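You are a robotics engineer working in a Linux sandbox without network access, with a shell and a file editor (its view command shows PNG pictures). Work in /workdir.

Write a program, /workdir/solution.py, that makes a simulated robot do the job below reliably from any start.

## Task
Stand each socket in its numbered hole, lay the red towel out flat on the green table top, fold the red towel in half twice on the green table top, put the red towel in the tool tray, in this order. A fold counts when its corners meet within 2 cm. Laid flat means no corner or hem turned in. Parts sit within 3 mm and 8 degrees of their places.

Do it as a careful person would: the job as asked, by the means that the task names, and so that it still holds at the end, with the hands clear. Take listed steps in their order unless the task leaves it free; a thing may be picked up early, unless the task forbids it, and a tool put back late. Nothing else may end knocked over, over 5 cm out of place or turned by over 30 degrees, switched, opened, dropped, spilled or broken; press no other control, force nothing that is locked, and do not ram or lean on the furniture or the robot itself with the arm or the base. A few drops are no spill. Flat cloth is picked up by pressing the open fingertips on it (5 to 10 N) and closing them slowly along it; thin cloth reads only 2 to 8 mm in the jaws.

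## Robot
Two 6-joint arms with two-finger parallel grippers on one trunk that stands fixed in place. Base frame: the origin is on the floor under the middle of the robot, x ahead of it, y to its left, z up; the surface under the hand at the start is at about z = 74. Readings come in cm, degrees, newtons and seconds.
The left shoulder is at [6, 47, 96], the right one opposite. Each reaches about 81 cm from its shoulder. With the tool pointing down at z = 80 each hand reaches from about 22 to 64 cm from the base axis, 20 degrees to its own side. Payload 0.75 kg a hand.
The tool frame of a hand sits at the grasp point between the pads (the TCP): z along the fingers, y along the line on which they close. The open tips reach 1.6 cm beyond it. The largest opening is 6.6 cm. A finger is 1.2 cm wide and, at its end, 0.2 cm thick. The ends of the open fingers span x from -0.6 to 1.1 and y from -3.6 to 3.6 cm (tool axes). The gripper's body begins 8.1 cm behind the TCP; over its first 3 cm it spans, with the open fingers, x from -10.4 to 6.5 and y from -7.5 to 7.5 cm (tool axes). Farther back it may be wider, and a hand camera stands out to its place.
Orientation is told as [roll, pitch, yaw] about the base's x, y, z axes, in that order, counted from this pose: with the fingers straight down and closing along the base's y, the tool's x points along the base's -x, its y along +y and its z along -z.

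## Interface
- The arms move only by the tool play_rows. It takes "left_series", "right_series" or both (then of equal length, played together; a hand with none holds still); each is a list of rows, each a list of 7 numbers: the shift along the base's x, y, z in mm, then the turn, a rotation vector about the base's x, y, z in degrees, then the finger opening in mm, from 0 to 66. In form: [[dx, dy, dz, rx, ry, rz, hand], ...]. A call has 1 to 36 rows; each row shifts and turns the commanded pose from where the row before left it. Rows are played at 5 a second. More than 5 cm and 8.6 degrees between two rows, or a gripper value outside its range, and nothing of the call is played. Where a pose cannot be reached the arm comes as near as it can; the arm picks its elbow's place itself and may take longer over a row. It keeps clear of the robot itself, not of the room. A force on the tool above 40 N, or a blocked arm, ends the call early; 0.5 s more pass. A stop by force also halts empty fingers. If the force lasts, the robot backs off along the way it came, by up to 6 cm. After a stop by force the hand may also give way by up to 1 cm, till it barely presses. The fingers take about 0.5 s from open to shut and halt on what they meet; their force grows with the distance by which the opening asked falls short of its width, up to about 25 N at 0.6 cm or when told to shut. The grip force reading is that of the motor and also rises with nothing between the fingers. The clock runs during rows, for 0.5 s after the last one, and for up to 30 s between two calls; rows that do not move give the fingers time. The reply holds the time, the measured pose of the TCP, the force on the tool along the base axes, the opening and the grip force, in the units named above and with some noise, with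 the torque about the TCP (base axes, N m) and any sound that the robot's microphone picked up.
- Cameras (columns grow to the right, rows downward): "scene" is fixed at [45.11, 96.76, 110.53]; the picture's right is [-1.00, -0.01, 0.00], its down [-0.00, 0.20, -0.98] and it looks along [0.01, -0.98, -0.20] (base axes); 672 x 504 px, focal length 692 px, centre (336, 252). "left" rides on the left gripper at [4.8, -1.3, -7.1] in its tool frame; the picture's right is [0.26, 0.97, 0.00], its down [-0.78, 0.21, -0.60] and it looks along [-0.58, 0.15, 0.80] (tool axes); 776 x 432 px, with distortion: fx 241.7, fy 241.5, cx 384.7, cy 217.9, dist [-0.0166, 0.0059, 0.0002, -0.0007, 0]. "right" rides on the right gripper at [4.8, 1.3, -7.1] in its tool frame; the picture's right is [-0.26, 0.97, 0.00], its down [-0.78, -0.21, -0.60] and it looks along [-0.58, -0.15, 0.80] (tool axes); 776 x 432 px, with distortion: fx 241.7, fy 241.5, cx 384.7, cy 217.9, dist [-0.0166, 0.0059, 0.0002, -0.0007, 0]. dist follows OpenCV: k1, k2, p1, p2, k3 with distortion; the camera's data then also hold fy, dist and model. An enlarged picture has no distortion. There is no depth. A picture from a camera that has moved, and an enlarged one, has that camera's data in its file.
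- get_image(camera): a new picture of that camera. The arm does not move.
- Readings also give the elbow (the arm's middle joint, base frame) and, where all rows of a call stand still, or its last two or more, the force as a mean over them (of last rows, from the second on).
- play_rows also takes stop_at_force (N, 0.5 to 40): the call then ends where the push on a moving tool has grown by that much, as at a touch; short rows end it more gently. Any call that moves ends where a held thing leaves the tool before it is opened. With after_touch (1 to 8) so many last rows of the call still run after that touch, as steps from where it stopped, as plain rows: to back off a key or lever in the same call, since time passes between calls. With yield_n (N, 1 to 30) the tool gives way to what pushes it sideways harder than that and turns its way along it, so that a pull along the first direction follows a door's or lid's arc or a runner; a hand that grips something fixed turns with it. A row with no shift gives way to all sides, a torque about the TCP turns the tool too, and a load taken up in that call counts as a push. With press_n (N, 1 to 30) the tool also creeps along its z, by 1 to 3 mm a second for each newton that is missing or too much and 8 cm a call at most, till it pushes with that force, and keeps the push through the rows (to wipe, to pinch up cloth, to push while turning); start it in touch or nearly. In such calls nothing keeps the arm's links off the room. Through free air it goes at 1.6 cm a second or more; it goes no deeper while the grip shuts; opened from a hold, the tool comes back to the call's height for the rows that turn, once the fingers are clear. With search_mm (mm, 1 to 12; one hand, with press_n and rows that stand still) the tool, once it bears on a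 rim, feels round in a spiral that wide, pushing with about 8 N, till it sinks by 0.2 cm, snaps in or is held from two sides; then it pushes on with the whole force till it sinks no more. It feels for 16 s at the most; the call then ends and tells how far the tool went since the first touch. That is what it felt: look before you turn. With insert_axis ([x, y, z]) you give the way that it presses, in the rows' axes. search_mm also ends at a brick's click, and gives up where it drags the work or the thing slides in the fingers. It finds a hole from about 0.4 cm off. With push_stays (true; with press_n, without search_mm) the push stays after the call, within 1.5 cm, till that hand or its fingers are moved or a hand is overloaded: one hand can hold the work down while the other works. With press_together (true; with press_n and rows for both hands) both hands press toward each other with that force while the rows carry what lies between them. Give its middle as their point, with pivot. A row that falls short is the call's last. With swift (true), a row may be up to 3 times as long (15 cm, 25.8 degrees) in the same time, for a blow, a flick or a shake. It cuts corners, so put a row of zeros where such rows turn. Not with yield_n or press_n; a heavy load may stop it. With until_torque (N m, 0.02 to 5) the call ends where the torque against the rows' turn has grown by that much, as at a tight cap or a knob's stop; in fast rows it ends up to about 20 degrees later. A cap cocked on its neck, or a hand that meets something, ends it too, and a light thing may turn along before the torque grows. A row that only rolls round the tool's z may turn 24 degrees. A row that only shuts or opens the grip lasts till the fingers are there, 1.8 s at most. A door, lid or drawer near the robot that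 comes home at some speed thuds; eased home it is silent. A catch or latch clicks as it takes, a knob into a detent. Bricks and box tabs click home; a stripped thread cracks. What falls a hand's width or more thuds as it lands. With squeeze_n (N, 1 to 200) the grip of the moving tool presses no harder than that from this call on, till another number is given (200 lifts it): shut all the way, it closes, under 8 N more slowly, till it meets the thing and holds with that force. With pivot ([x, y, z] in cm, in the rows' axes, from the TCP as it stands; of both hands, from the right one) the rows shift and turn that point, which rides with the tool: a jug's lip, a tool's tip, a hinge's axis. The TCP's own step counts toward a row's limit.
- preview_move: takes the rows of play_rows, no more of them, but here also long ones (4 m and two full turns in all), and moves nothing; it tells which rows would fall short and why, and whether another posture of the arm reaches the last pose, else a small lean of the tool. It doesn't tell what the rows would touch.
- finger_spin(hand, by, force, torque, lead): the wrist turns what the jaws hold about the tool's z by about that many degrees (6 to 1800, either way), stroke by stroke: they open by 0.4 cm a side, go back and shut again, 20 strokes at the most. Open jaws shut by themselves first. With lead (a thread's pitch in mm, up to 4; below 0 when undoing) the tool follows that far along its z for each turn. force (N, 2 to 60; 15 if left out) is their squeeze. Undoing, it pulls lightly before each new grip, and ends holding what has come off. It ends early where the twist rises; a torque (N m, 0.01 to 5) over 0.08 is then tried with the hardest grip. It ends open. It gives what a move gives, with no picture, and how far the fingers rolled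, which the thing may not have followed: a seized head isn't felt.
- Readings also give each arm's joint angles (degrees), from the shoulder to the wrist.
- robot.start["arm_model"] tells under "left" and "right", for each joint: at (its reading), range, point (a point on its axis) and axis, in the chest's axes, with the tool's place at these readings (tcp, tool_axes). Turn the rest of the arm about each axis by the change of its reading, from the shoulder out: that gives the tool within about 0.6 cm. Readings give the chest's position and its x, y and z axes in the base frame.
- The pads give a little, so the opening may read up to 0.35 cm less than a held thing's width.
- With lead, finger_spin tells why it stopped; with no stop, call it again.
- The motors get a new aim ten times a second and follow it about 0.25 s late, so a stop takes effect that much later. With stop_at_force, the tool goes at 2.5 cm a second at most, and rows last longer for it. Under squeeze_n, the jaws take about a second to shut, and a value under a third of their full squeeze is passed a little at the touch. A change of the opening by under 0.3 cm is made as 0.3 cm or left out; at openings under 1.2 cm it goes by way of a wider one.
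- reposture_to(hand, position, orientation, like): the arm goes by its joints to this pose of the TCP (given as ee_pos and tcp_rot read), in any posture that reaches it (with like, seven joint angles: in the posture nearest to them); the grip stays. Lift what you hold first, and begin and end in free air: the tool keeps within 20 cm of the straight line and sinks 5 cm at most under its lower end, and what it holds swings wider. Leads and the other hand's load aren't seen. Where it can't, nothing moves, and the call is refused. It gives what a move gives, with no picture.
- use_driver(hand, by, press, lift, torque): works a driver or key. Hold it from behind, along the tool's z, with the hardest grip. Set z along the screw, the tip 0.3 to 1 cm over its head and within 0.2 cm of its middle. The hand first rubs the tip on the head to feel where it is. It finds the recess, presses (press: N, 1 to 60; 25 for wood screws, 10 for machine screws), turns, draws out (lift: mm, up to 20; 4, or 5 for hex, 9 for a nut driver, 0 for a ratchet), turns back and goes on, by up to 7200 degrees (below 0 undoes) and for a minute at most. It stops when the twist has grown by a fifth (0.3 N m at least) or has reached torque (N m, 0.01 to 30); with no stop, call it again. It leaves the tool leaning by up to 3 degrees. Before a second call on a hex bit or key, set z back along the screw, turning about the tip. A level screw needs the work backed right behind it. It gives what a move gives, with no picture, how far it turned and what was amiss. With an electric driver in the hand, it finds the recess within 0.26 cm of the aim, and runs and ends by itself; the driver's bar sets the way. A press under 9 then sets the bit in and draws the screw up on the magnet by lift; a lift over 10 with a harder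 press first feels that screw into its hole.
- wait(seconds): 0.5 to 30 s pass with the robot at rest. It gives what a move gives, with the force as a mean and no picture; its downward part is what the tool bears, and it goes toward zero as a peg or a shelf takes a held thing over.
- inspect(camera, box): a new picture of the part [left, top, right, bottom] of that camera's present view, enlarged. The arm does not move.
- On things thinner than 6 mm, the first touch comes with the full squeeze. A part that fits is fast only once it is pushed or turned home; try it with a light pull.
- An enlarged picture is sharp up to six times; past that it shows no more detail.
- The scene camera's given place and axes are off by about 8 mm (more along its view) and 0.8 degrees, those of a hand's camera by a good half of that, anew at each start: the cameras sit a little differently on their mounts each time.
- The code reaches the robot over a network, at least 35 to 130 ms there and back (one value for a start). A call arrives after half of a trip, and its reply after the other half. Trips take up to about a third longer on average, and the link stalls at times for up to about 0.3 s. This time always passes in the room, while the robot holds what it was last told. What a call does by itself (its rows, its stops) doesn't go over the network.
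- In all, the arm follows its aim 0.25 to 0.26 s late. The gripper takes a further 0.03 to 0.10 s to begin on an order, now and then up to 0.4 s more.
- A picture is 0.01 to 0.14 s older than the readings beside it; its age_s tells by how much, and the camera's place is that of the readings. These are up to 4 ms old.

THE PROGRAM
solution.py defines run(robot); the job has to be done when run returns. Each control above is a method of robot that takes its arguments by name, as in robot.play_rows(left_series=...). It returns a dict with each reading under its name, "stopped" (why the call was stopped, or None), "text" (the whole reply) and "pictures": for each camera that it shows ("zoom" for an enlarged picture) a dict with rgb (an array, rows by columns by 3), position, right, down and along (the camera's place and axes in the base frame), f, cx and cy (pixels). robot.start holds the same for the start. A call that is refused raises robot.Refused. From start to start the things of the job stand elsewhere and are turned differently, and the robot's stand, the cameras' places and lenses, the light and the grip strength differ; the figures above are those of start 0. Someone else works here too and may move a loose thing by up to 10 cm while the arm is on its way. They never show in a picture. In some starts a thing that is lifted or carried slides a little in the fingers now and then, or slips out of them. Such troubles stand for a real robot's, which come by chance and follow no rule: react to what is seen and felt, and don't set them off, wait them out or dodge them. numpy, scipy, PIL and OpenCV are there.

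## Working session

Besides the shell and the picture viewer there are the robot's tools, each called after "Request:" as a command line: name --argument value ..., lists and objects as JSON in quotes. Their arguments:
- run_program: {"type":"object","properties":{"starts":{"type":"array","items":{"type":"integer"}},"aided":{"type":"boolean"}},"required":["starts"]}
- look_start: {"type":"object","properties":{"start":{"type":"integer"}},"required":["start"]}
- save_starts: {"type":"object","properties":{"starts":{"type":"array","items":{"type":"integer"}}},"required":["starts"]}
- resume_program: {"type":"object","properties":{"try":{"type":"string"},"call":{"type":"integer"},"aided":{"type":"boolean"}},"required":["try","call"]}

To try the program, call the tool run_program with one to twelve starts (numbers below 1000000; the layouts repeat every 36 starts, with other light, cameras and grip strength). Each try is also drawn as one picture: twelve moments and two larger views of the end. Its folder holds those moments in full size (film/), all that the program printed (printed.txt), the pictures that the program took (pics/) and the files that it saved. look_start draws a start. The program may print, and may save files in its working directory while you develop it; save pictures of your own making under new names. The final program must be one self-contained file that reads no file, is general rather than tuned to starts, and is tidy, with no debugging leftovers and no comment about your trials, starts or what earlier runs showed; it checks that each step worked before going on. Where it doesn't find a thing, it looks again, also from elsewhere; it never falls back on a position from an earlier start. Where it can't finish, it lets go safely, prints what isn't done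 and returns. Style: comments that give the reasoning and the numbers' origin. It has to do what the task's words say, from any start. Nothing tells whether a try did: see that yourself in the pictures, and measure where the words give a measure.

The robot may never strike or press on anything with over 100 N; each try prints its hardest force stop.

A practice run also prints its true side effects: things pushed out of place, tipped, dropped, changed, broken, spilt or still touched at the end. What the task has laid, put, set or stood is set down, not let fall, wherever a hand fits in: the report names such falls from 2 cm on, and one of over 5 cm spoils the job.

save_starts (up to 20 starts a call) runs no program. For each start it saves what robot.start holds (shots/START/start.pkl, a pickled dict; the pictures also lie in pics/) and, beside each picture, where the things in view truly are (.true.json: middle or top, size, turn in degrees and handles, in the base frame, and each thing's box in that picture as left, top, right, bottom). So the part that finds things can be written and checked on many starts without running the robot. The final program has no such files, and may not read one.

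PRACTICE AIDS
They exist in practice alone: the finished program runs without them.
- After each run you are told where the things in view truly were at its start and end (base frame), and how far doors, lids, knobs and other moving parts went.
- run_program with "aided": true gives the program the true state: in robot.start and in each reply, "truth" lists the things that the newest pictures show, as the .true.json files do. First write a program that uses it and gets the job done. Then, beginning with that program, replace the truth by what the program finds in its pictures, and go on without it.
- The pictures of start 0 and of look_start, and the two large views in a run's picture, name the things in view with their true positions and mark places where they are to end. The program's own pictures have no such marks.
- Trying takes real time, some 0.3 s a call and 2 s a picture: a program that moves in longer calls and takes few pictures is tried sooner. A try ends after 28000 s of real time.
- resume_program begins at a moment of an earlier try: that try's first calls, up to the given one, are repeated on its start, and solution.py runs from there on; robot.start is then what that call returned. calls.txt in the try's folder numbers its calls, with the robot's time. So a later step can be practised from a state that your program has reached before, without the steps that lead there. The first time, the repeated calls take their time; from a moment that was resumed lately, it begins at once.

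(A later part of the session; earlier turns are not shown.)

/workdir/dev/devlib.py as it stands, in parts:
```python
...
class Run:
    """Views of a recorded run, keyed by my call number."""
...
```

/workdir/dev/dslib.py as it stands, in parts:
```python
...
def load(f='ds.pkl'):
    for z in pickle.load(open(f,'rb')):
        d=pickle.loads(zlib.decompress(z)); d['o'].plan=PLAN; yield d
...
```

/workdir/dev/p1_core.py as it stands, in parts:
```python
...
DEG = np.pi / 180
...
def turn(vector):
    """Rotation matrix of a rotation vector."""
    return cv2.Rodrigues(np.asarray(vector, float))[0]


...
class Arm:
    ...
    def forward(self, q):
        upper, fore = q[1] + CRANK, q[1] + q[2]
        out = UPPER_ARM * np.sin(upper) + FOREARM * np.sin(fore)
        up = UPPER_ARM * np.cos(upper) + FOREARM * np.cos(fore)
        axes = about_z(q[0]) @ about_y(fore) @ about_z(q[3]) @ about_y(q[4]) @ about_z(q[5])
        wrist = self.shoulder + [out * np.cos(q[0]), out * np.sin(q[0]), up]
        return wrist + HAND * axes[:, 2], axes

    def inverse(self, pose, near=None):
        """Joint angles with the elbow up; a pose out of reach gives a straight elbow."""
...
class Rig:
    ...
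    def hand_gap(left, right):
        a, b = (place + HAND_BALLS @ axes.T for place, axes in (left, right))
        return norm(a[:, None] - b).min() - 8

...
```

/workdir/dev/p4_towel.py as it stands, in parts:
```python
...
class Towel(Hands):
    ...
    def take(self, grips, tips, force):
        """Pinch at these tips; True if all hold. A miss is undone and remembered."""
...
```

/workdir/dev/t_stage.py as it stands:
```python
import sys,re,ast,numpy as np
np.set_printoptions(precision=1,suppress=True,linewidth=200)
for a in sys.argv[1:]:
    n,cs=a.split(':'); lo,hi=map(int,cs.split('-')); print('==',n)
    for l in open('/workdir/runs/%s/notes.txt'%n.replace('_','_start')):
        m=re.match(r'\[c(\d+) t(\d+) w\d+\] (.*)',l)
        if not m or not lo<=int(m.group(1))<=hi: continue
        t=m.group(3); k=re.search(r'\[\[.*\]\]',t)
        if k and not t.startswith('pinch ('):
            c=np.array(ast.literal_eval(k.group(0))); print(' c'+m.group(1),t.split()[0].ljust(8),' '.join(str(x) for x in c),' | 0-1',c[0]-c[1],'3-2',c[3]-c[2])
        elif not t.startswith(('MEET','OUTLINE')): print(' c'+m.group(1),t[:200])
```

View /workdir/v/a.jpg

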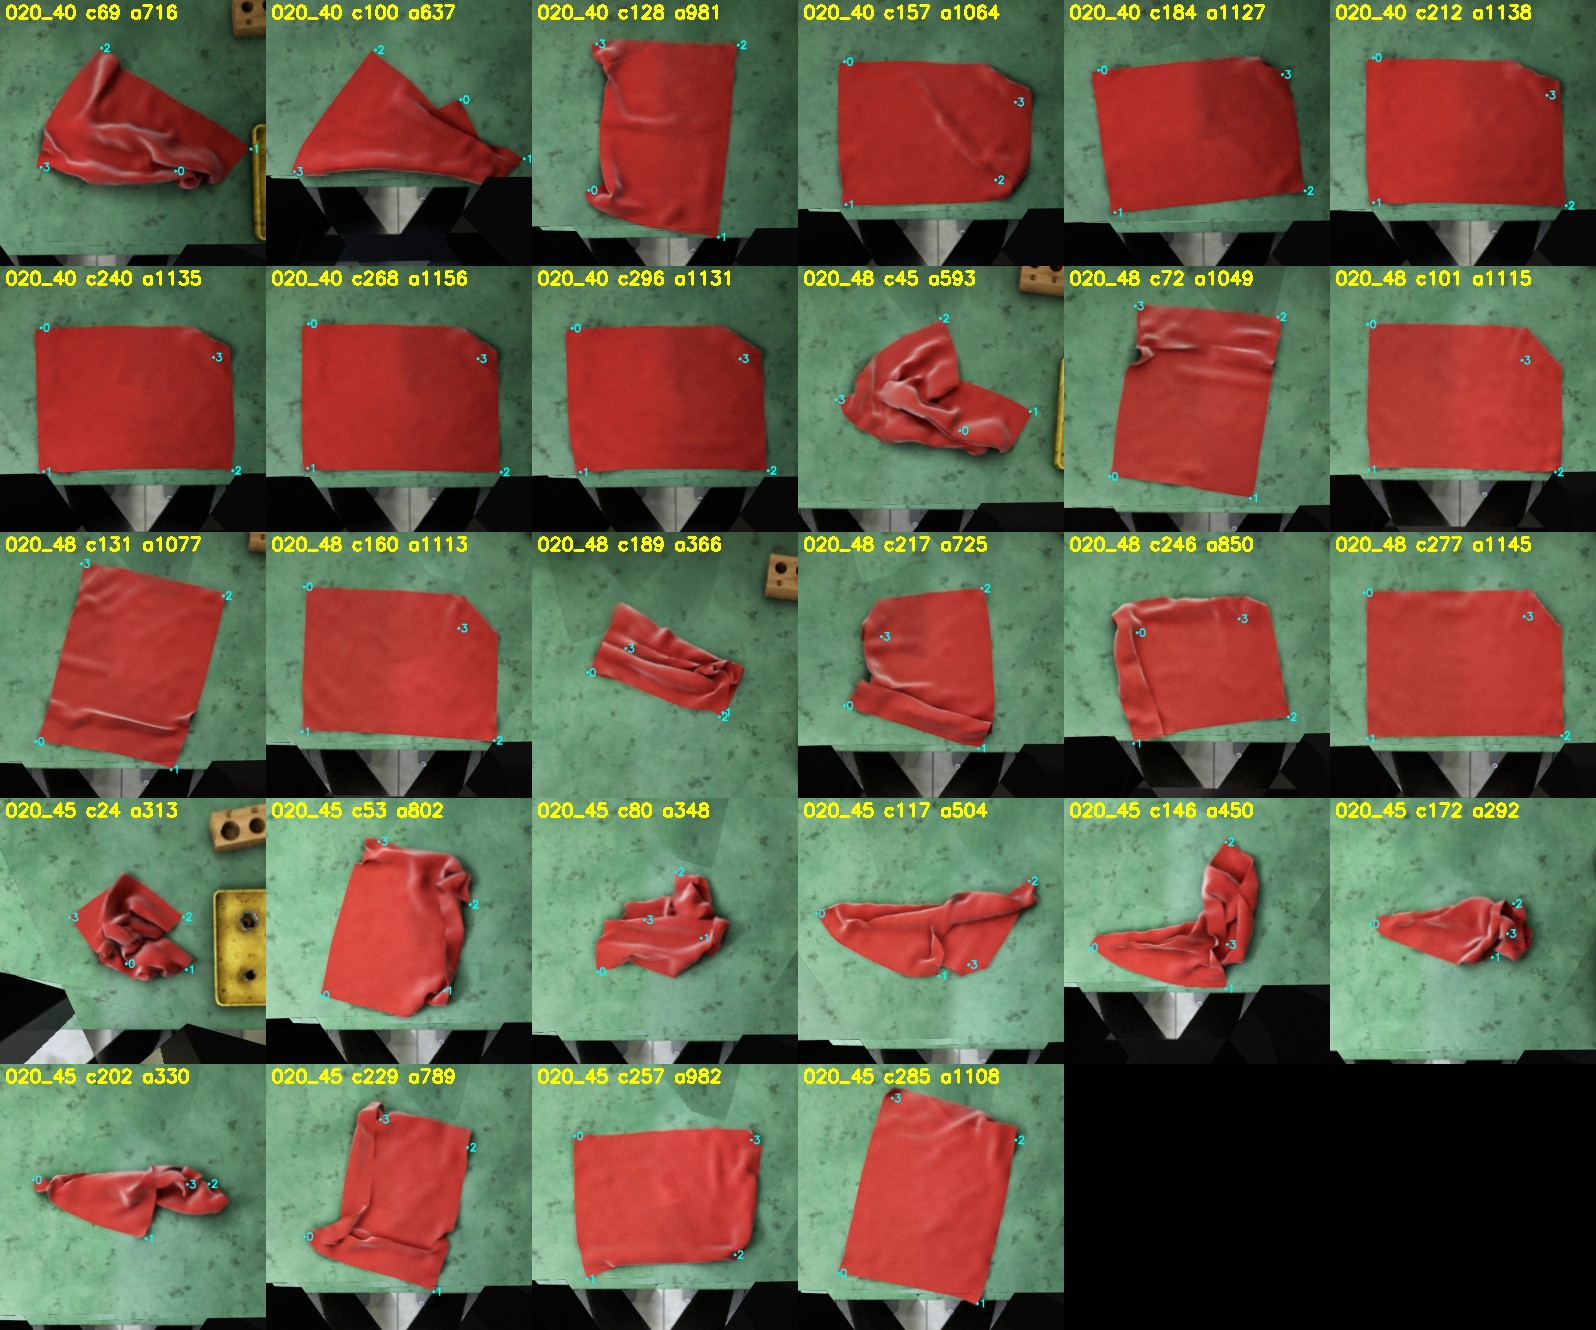

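```bash
cd /workdir/dev; python3 - <<'E'
from devlib import *
from p4_towel import *
np.set_printoptions(precision=1,suppress=True,linewidth=200)
for n,c in (('020_start39',167),('020_start48',176),('020_start45',67)):
    r=Run(n); rig=r.rig
    a=r.log[c][1]; prev=r.log[c-1][2]; rep=r.log[c][2]
    print(n, len(a['left_series']))
    P={}
    for arm in rig.arms:
        arm.take(prev); p,ax=arm.forward(arm.read); q=arm.read; P[arm]=[]
        print(arm.name,'start',p,q/DEG)
        for i,row in enumerate(a[arm.name+'_series']):
            p=p+np.array(row[:3])/10; ax=turn(np.array(row[3:6])*DEG)@ax; q=arm.inverse((p,ax),q); P[arm].append((p,ax))
            if i%4==3 or i==len(a['left_series'])-1: print('  ',i+1,p,q/DEG)
        arm.take(rep); print('  got',arm.forward(arm.read)[0],arm.read/DEG, rep[arm.name+'_wrist_force'])
    print('gap',np.array([rig.hand_gap(x,y) for x,y in zip(P[rig.left],P[rig.right])]))
print(rig.left.range.T/DEG)
E
```

```text
020_start39 15
left start [49.8 10.4 99. ] [-49.8  35.5  56.7  30.5  76.7 -59.1]
   4 [ 55.7  10.9 105.9] [-45.7  32.   54.8  35.4  63.6 -61.9]
   8 [ 62.8  10.6 107.8] [-41.1  37.4  48.7  41.1  49.  -66.7]
   12 [ 68.5  10.6 111.7] [-37.3  45.2  35.3  44.9  39.2 -70.6]
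   15 [ 68.5  10.6 111.7] [-37.3  45.2  35.3  44.9  39.2 -70.6]
  got [ 60.9   0.7 106.5] [-47.   45.6  39.7  41.1  41.2 -69.3] [7.7, -10.7, -0.8]
right start [50.6 -8.4 98.7] [ 30.1  47.1  36.9  33.5  89.  -93.1]
   4 [ 51.7 -11.2 103.7] [ 27.4  53.4  14.4  33.6 103.8 -86.3]
   8 [ 51.5 -14.4 105. ] [ 25.1  52.3  13.2  33.1 109.8 -85.5]
   12 [ 51.1 -16.6 105.7] [ 23.6  52.2  11.2  32.6 114.7 -84.6]
   15 [ 51.1 -16.6 105.7] [ 23.6  52.2  11.2  32.6 114.7 -84.6]
  got [ 51.3 -14.4 104.2] [ 25.   52.4  14.8  33.5 109.9 -85.7] [2.4, 1.7, 0.8]
gap [ 8.2  9.  10.5 11.4 12.4 13.3 14.2 15.2 16.2 17.2 18.3 18.7 18.7 18.7 18.7]
020_start48 15
left start [49.5 12.4 99.2] [-43.2  24.6  72.7  15.3  60.  -27.1]
   4 [ 56.   12.6 102.9] [-38.7  27.3  65.1  15.9  52.5 -24.2]
   8 [ 63.   12.7 107.1] [-34.   33.6  52.4  14.2  45.  -20.3]
   12 [ 69.   12.8 110.6] [-30.5  44.2  32.6  10.5  43.  -15.6]
   15 [ 69.   12.8 110.6] [-30.5  44.2  32.6  10.5  43.  -15.6]
  got [ 62.6   2.6 108.3] [-39.7  45.7  32.6   8.1  43.7 -14.4] [2.8, -8.1, 2.1]
right start [50.5 -9.4 99. ] [ 27.2  46.6  40.2  40.9  89.7 -88.9]
   4 [ 52.1 -12.  104.1] [ 24.5  54.2  14.8  41.2 104.3 -80.5]
   8 [ 52.  -14.9 105.6] [ 22.2  52.8  13.8  40.8 109.2 -79.8]
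   12 [ 51.8 -17.  106.5] [ 20.7  52.2  12.7  40.3 112.9 -79.2]
   15 [ 51.8 -17.  106.5] [ 20.7  52.2  12.7  40.3 112.9 -79.2]
  got [ 52.1 -15.5 104.9] [ 21.6  54.8  11.2  41.2 110.9 -78. ] [3.0, 2.3, -0.1]
gap [14.7 15.5 15.6 16.5 17.4 18.4 19.4 20.5 21.4 22.3 23.2 23.6 23.6 23.6 23.6]
020_start45 31
left start [ 47.  12. 103.] [-29.3  52.2  18.2 -35.2 114.3  95.1]
   4 [ 52.7  11.7 106.4] [-26.1  44.7  27.1 -34.1  94.5 108.2]
   8 [ 59.9  11.1 106.9] [-23.   43.2  35.3 -39.8  70.8 124.2]
   12 [ 58.1  10.6 104.6] [-24.6  42.2  39.1 -36.6  72.3 120. ]
   16 [53.4 10.3 97.3] [-27.9  47.7  37.9 -31.1  85.2 107.5]
   20 [49.1 10.1 92.3] [-30.6  53.5  35.5 -29.9  96.   98.2]
   24 [45.6 10.  89.3] [-32.4  43.1  61.1 -30.6  79.7 105.5]
   28 [40.6  9.9 84. ] [-35.6  39.5  78.6 -33.1  67.2 109.9]
   31 [37.6  9.9 80.9] [-37.7  39.1  86.3 -35.3  60.7 112.4]
  got [ 47.3  11.2 105.6] [-29.7  51.8  13.4 -35.4 113.2  95.6] [0.7, -4.2, -0.4]
right start [ 47.2 -11.  102.7] [ 29.6  52.5  18.5  35.9 111.9 -86.6]
   4 [ 52.9 -10.3 106.3] [ 26.8  46.2  25.2  35.3  92.9 -99.2]
   8 [ 60.4  -9.2 104.8] [  24.1   47.6   31.7   41.1   69.9 -115.3]
   12 [ 58.2  -8.8 105. ] [  25.8   43.7   37.    38.4   70.3 -112. ]
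   16 [53.3 -8.4 96.8] [  29.1   48.    39.    32.9   81.5 -100.3]
   20 [49.1 -8.1 92.4] [ 31.8  52.8  37.1  31.2  91.1 -91.5]
   24 [45.7 -8.  89.4] [ 33.7  43.3  60.7  32.2  76.3 -98. ]
   28 [40.7 -8.  84.1] [  37.1   40.4   77.    34.4   65.2 -101.5]
   31 [37.6 -8.  80.5] [  39.3   40.9   84.    36.4   59.5 -103.4]
  got [ 47.6 -10.4 105.2] [ 29.9  50.3  17.7  35.7 109.3 -88.1] [-3.9, 1.6, -0.5]
gap [16.  15.8 15.5 15.2 15.  14.7 14.4 13.9 13.4 13.2 13.  12.8 12.8 12.2 11.9 11.8 11.5 11.   9.7  9.1 10.4  9.9  9.8  9.6  9.4  9.3  9.1  9.   8.8  8.6  8.6]
[[-175. -104.    2. -175. -105. -175.]
 [ 175.   70.  178.  175.  126.  175.]]
```

```bash
cd /workdir/dev; cat > t_f1.py <<'E'
import sys,glob,pickle,re,numpy as np
np.set_printoptions(precision=2,suppress=True,linewidth=200)
n_=np.linalg.norm
for p in sorted(sum([glob.glob('/workdir/runs/'+a) for a in sys.argv[1:]],[])):
    S=pickle.load(open(p+'/state.pkl','rb'))
    F=[(int(l.split()[0][2:]),l.split('] ')[1][:5]) for l in open(p+'/notes.txt') if re.search(r'\] FOLD[12]',l)]
    for c,kind in F:
        for (k,tag) in sorted(S):
            if c<k<=c+13 and tag.startswith('grip'):
                g=pickle.loads(S[(k,tag)]); b=g['before'][:,:2]; a=g['corners'][:,:2]
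                pl=g['place']
                if kind=='FOLD1':
                    i=np.argsort(n_(b-pl,axis=1))[:2]; i=i[np.argsort(b[i,0])]; u=(b[i[1]]-b[i[0]]); L=n_(u); u/=L; mid=b[i].mean(0)
                    tip=pl+g['off'][:2]
                    print(p[14:].ljust(12),kind,g['arm'][0],'L %.1f aim %.2f tip %.2f shut %.2f'%(L,(pl-mid)@u,(tip-mid)@u,(g['shuttip'][:2]-mid)@u),'near %.1f far %.1f'%((a[i[0]]-b[i[0]])@u,-(a[i[1]]-b[i[1]])@u),'jaw',g['shut'],g['lifted'],'z %.2f'%(g['off'][2]),g['press'])
                else:
                    i=np.argsort(b[:,1]); u=b[i[2:]].mean(0)-b[i[:2]].mean(0); L=n_(u); u/=L; mid=b.mean(0); tip=pl+g['off'][:2]
                    print(p[14:].ljust(12),kind,g['arm'][0],'L %.1f aim %.2f tip %.2f shut %.2f'%(L,(pl-mid)@u,(tip-mid)@u,(g['shuttip'][:2]-mid)@u),'moves',((a-b)@u)[i],'jaw',g['shut'],g['lifted'],'z %.2f'%(g['off'][2]),g['press'])
E
python3 t_f1.py '020_*' '018_*' | sort -k2,2 -s
```

```text
018_start2   FOLD1 l L 28.7 aim -0.37 tip -0.03 shut 0.20 near 2.9 far 2.8 jaw 0.32 0.29 z 0.21 7.0
018_start2   FOLD1 r L 29.3 aim -0.26 tip 0.22 shut 0.37 near 2.7 far -2.8 jaw 0.16 0.0 z 0.40 7.0
018_start5   FOLD1 l L 29.1 aim -0.40 tip -0.16 shut 0.16 near 2.3 far 2.7 jaw 0.3 0.3 z 0.12 7.0
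018_start5   FOLD1 r L 29.2 aim -0.02 tip 0.42 shut 0.58 near 2.5 far 2.6 jaw 0.3 0.28 z 0.22 7.0
018_start8   FOLD1 l L 28.9 aim -0.13 tip 0.23 shut 0.49 near 2.6 far 1.9 jaw 0.31 0.31 z 0.17 7.0
018_start8   FOLD1 r L 29.2 aim 0.00 tip 0.25 shut 0.66 near 2.9 far 2.3 jaw 0.25 0.25 z 0.24 7.0
018_start5   FOLD2 r L 38.7 aim 0.02 tip 0.64 shut 0.91 moves [ 1.6  1.6 -2.8 -2.2] jaw 0.9 0.39 z 0.19 11.0
018_start8   FOLD2 r L 38.4 aim -0.60 tip -0.01 shut 0.26 moves [ 3.6   3.7  -2.99 -2.79] jaw 0.5 0.42 z 0.34 11.0
018_start20  FOLD1 l L 29.0 aim -1.02 tip -0.85 shut -0.67 near 1.8 far 2.9 jaw 0.58 0.25 z 0.14 7.0
018_start20  FOLD1 r L 27.2 aim 0.09 tip 0.40 shut 0.61 near 2.8 far 2.2 jaw 0.29 0.29 z 0.03 7.0
018_start29  FOLD1 l L 28.8 aim 0.21 tip 0.65 shut 0.88 near 2.7 far 2.1 jaw 0.24 0.24 z 0.14 7.0
018_start29  FOLD1 r L 29.3 aim -0.43 tip -0.24 shut 0.03 near 2.3 far 2.8 jaw 0.29 0.29 z 0.24 7.0
020_start36  FOLD1 l L 28.6 aim 0.58 tip 0.78 shut 0.81 near 2.3 far 1.5 jaw 1.42 0.25 z 0.20 7.0
020_start36  FOLD1 r L 28.9 aim 0.86 tip 0.82 shut 0.80 near 4.5 far 1.8 jaw 1.14 0.26 z 0.18 7.0
020_start37  FOLD1 l L 29.2 aim -0.28 tip -0.03 shut 0.06 near 2.2 far 2.0 jaw 0.25 0.25 z 0.08 7.0
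020_start37  FOLD1 r L 29.1 aim -0.33 tip -0.20 shut -0.05 near 2.2 far 2.0 jaw 0.25 0.25 z 0.18 7.0
020_start42  FOLD1 l L 29.4 aim -0.68 tip -0.74 shut -0.68 near 1.7 far 2.1 jaw 0.3 0.24 z 0.17 7.0
020_start42  FOLD1 r L 29.6 aim -0.51 tip -0.57 shut -0.44 near 1.9 far 2.2 jaw 0.48 0.24 z 0.13 7.0
020_start43  FOLD1 l L 29.6 aim 0.06 tip 0.21 shut 0.30 near 2.4 far 4.0 jaw 0.32 0.24 z 0.10 7.0
020_start43  FOLD1 r L 28.9 aim 0.39 tip 0.36 shut 0.44 near 3.9 far 2.0 jaw 0.36 0.24 z 0.10 7.0
020_start46  FOLD1 l L 27.5 aim 0.04 tip 0.25 shut 0.46 near 2.7 far 2.9 jaw 0.36 0.25 z 0.15 7.0
020_start46  FOLD1 r L 28.2 aim 0.33 tip 0.38 shut 0.62 near 1.7 far 1.5 jaw 0.25 0.25 z 0.23 7.0
020_start49  FOLD1 l L 29.0 aim -1.51 tip -1.62 shut -1.47 near 1.7 far 2.0 jaw 0.3 0.24 z 0.19 7.0
020_start49  FOLD1 r L 29.3 aim -1.09 tip -1.07 shut -1.02 near 1.9 far 2.0 jaw 0.24 0.24 z 0.13 7.0
020_start51  FOLD1 l L 29.1 aim -0.53 tip -0.74 shut -0.78 near 2.3 far 1.7 jaw 0.65 0.27 z 0.07 7.0
020_start51  FOLD1 r L 28.3 aim -0.38 tip -0.26 shut -0.11 near 2.1 far 3.9 jaw 0.34 0.27 z 0.15 7.0
018_start20  FOLD2 r L 37.6 aim -1.02 tip -0.36 shut -0.24 moves [2.8 2.8 2.2 2.2] jaw 0.0 0.0 z 0.13 11.0
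018_start20  FOLD2 r L 36.7 aim -0.84 tip -0.28 shut 0.06 moves [2.99 2.99 1.47 0.47] jaw 0.32 0.22 z 0.12 11.0
018_start29  FOLD2 r L 38.8 aim -0.99 tip -0.29 shut -0.14 moves [ 3.   2.9 -1.1 -1.1] jaw 0.41 0.41 z 0.38 11.0
020_start36  FOLD2 r L 38.6 aim -0.05 tip 0.10 shut 0.14 moves [ 1.8   1.8  -1.91 -2.01] jaw 1.03 0.94 z 0.25 11.0
020_start36  FOLD2 r L 38.6 aim 0.03 tip 0.08 shut 0.15 moves [ 1.9   1.9  -2.11 -1.81] jaw 1.04 0.97 z 0.23 8.0
020_start36  FOLD2 r L 38.5 aim 0.12 tip 0.03 shut -0.00 moves [ 1.9   1.8  -2.2  -2.01] jaw 1.08 1.0 z 0.24 8.0
020_start36  FOLD2 r L 38.2 aim 0.19 tip 0.12 shut 0.22 moves [ 1.8  1.8 -1.7 -1.7] jaw 1.06 0.98 z 0.25 8.0
020_start36  FOLD2 r L 38.5 aim 0.11 tip 0.14 shut 0.34 moves [ 2.3  2.2 -1.8 -1.6] jaw 1.26 0.91 z 0.25 11.0
020_start36  FOLD2 r L 37.7 aim -0.00 tip 0.23 shut 0.31 moves [ 1.79  1.79 -1.71 -1.71] jaw 1.08 1.03 z 0.27 8.0
020_start36  FOLD2 r L 37.4 aim 0.26 tip 0.38 shut 0.37 moves [ 1.9  1.8 -1.7 -1.6] jaw 1.07 1.0 z 0.34 11.0
020_start37  FOLD2 r L 39.2 aim -0.05 tip -0.23 shut -0.02 moves [ 2.9  2.9 -1.4 -1.2] jaw 1.02 0.95 z 0.18 8.0
020_start37  FOLD2 r L 38.5 aim 0.04 tip 0.10 shut 0.28 moves [ 3.7  3.1 -2.5 -1.9] jaw 0.3 0.3 z 0.17 8.0
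020_start42  FOLD2 r L 38.9 aim -0.11 tip 0.28 shut 0.51 moves [ 3.01  2.81 -2.08 -2.18] jaw 0.36 0.36 z 0.28 8.0
020_start49  FOLD2 r L 39.3 aim 0.08 tip -0.07 shut -0.02 moves [ 3.2  3.3 -3.2 -3.1] jaw 0.48 0.32 z 0.11 8.0
020_start51  FOLD2 r L 39.1 aim -0.20 tip -0.07 shut 0.09 moves [ 2.3  2.5 -1.7 -1.7] jaw 1.03 0.99 z 0.24 8.0
```

```bash
cd /workdir/dev; python3 t_stage.py 020_51:214-297 020_49:134-233 020_43:200-285 020_42:174-200 020_37:213-290 | grep -E "==|pinch \(|taut|seen|CHOSEN|DRAG|TRAIL" | sed 's/| 0-1.*//' | cut -c1-130
```

```text
== 020_51
 c214 seen     [29.8 17.6 74.7] [29.8 17.1 74.1] [ 31.  -22.3  74.1] [ 29.2 -21.2  74.7]  
 c214 CHOSEN 2.16 [ 42.56 -21.39] 0.72 None [43.24 17.31] 0.11 None best 2.16
 c222 pinch ('left', -49, 0, 0.34, 0.34, 19.8) ('right', 48, 0, 0.3, 0.3, 20.2) 3.50 [(0.34, 19.8)] [(0.3, 20.2)]
 c227 taut     [38.  20.2 92.4] [40.7 20.7 91.5] [ 36.7 -17.6  93.7] [ 36.9 -16.2  93.7]  
 c241 seen     [43.7 20.2 74.6] [43.4 19.8 74.1] [ 46.3 -19.9  74.1] [ 45.2 -18.2  74.7]  
 c241 CHOSEN 0.93 [ 45.87 -19.85] 0.86 2 [43.02 19.89] 0.35 1 best 0.93
 c249 pinch ('left', 48, 0, 0.46, 0.27, 19.9) ('right', -29, 0, 0.3, 0.3, 20.0) 3.50 [(0.27, 19.9)] [(0.3, 20.0)]
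 c254 taut     [50.5 17.7 97.6] [50.8 17.7 95.4] [ 47.5 -13.2  96.9] [ 48.7 -14.4  98.7]  
 c268 seen     [28.  18.7 74.1] [52.7  5.7 74.2] [ 28.3 -21.7  74.1] [ 28.3 -19.9  75.2]  
 c268 CHOSEN 2.04 [51.65  5.72] 0.36 1 [27.41 18.35] 0.23 0 best 2.04
 c277 pinch ('left', -100, 30, 0.46, 0.23, 20.1) ('right', 88, 35, 0.3, 0.27, 20.5) 3.50 [(0.23, 20.3)] [(0.3, 4.9), (0.27, 20.5)]
 c283 taut     [43.6 12.8 97.3] [44.4 -9.3 97.7] [38.3 -3.2 74.1] [38.8 -3.2 74.5]  
 c297 seen     [61.5 15.4 74.1] [ 66.6 -12.6  74.2] [ 28.8 -20.1  75. ] [23.6  8.1 74.8]  
== 020_49
 c134 seen     [ 28.7 -21.8  74.3] [ 28.9 -21.6  74.1] [29.9 16.5 74.1] [29.6 15.7 74.1]  
 c134 CHOSEN 3.24 [ 27.94 -21.64] 0.18 0 [30.6  16.37] 0.22 2 best 3.24
 c143 pinch ('left', -137, 0, 0.32, 0.22, 22.9) ('right', 130, 0, 0.0, 0.0, 18.0) 3.50 [(0.28, 3.3), (0.22, 22.9)] [(0.0, 17.4)]
 c154 seen     [ 27.7 -22.9  75.3] [ 27.9 -22.1  74.1] [28.2 17.2 74.1] [29.1 16.  74.3]  
 c154 CHOSEN 2.09 [ 41.16 -21.87] 0.12 None [40.56 16.59] 1.01 None best 2.09
 c162 pinch ('left', -45, 0, 1.1, 1.08, 20.2) ('right', 47, 0, 0.34, 0.32, 22.9) 3.50 [(1.08, 20.2)] [(0.32, 22.9)]
 c169 taut     [ 37.5 -18.9  91.9] [ 38.7 -20.7  91.9] [43.3 15.5 82.1] [41.7 18.1 91.4]  
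 c183 seen     [ 43.8 -19.5  74.3] [ 44.1 -21.2  74.1] [38.8 17.5 74.1] [46.  18.9 74.2]  
 c183 CHOSEN 3.72 [ 43.41 -20.82] 0.07 1 [37.89 17.4 ] 0.06 2 best 3.72
 c192 pinch ('left', -126, 0, 0.28, 0.22, 22.6) ('right', -39, 0, 0.44, 0.34, 22.9) 3.50 [(0.28, 4.3), (0.22, 22.6)] [(0.4, 4.7), 
 c198 taut     [ 49.7 -14.4  99.3] [ 51.  -15.9  96.9] [50.2 16.1 98.1] [53.5  9.  77.1]  
 c212 seen     [ 28.3 -16.8  77.5] [ 27.6 -18.2  74.1] [28.5 20.9 74.1] [54.7  9.1 75.6]  
 c220 pinch ('right', 48, 0, 0.34, 0.24, 22.8) 6.00 [(0.32, 6.2), (0.24, 22.8)]
 c220 DRAG right [ 37.3  -15.66] [ 43.5  -22.92] None
 c233 seen     [ 36.7 -27.6  75.4] [ 37.1 -30.3  74.1] [27.3  6.4 74.1] [56.   4.1 75.5]  
 c233 CHOSEN 2.21 [55.43  3.9 ] 0.92 3 [26.6   6.33] 0.00 2 best 2.21
== 020_43
 c200 seen     [ 31.5 -23.7  74.1] [ 30.1 -21.9  74.1] [30.7 17.6 74.1] [29.2 15.4 74.2]  
 c200 CHOSEN 0.07 [ 45.14 -20.79] 0.89 None [43.15 16.64] 0.89 None best 0.07
 c209 pinch ('left', -43, 0, 0.32, 0.28, 26.2) ('right', 64, 0, 0.36, 0.24, 25.7) 2.00 [(0.32, 5.6), (0.28, 26.2)] [(0.32, 4.1), (
 c214 taut     [ 34.8 -17.1  95.6] [ 44.5 -13.4  83.9] [37.7 21.4 91.3] [38.7 19.3 92.1]  
 c228 seen     [ 46.2 -16.   74.1] [ 48.4 -12.8  74.1] [46.2 23.  74.1] [43.5 19.  74.1]  
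 c228 CHOSEN -1.17 [ 59.66 -16.93] 0.53 None [58.85 21.74] 0.80 None best -1.17
 c237 pinch ('left', -44, 0, 0.88, 0.84, 19.7) ('right', 45, 5, 0.28, 0.24, 26.6) 2.00 [(0.84, 19.7)] [(0.28, 8.7), (0.24, 26.6)]
 c243 taut     [ 34.9 -19.1  95.7] [ 45.2 -16.1  87.1] [43.3 20.4 86.1] [41.6 18.1 90.3]  
 c257 seen     [ 45.8 -18.9  74.3] [ 49.1 -16.   74.1] [43.7 20.9 74.1] [43.7 14.9 74.2]  
 c257 CHOSEN 1.49 [ 46.17 -18.75] 0.42 0 [44.07 20.6 ] 0.35 2 best 1.49
 c266 pinch ('left', 50, 0, 0.36, 0.28, 26.6) ('right', -43, 0, 0.64, 0.52, 25.8) 2.00 [(0.36, 3.1), (0.28, 26.6)] [(0.64, 12.2), 
 c271 taut     [ 48.6 -15.3  98.2] [ 50.  -14.1  99.7] [48.1 17.7 98.8] [ 47.2  16.  101.6]  
 c285 seen     [ 29.6 -19.8  74.1] [ 33.6 -15.   74.1] [29.2 20.3 74.1] [28.3 16.7 74.3]  
== 020_42
 c174 seen     [ 31.7 -18.9  74.1] [ 28.2 -18.9  74.1] [ 28.2 -19.2  74.2] [ 28.9 -20.1  74.4]  
 c174 CHOSEN -0.33 [ 48.59 -23.2 ] 0.87 None [31.64 -6.14] 0.10 None best 0.86
 c183 pinch ('left', -106, 35, 0.42, 0.33, 32.0) ('right', 68, 30, 0.72, 0.72, 16.5) 3.50 [(0.39, 6.5), (0.33, 32.0)] [(0.72, 16.4
 c186 taut     [ 37.8 -14.5  89.3] [ 40.3 -11.3  83.9] [38.5  1.7 92.5] [36.7  2.1 94.2]  
 c200 seen     [ 52.4 -16.1  74.4] [ 47.7 -11.5  74.1] [50.1  0.6 74.1] [51.1 -0.4 74.7]  
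== 020_37
 c213 seen     [ 34.4 -27.5  74.1] [ 29.9 -24.5  74.1] [ 29.5 -23.1  74.1] [ 32.  -24.8  74.6]  
 c221 pinch ('right', -31, 0, 0.3, 0.25, 23.1) 2.00 [(0.3, 8.4), (0.25, 23.1)]
 c221 DRAG right [ 45.51 -13.47] [49.16 -1.11] None
 c234 seen     [ 47.1 -18.   74.1] [ 42.2 -16.7  74.1] [ 41.4 -14.   74.5] [ 46.4 -13.9  74.7]  
 c241 pinch ('left', -19, 25, 0.42, 0.42, 23.1) 2.00 [(0.42, 23.1)]
 c241 DRAG left [49.96  0.06] [43.78 10.12] None
 c254 seen     [37.4 -3.5 74.1] [33.  -0.9 74.1] [32.7  2.1 74.3] [37.4  0.6 74.8]  
 c261 pinch ('left', -104, 5, 0.4, 0.4, 22.4) 2.00 [(0.4, 22.4)]
 c261 TRAIL left
 c277 seen     [52.2  9.6 74.1] [48.8  7.4 74.1] [46.4  8.9 74.6] [49.  15.9 74.6]  
 c283 seen     [52.2  9.6 74.1] [48.8  7.4 74.1] [46.4  8.9 74.6] [49.  15.9 74.6]  
```

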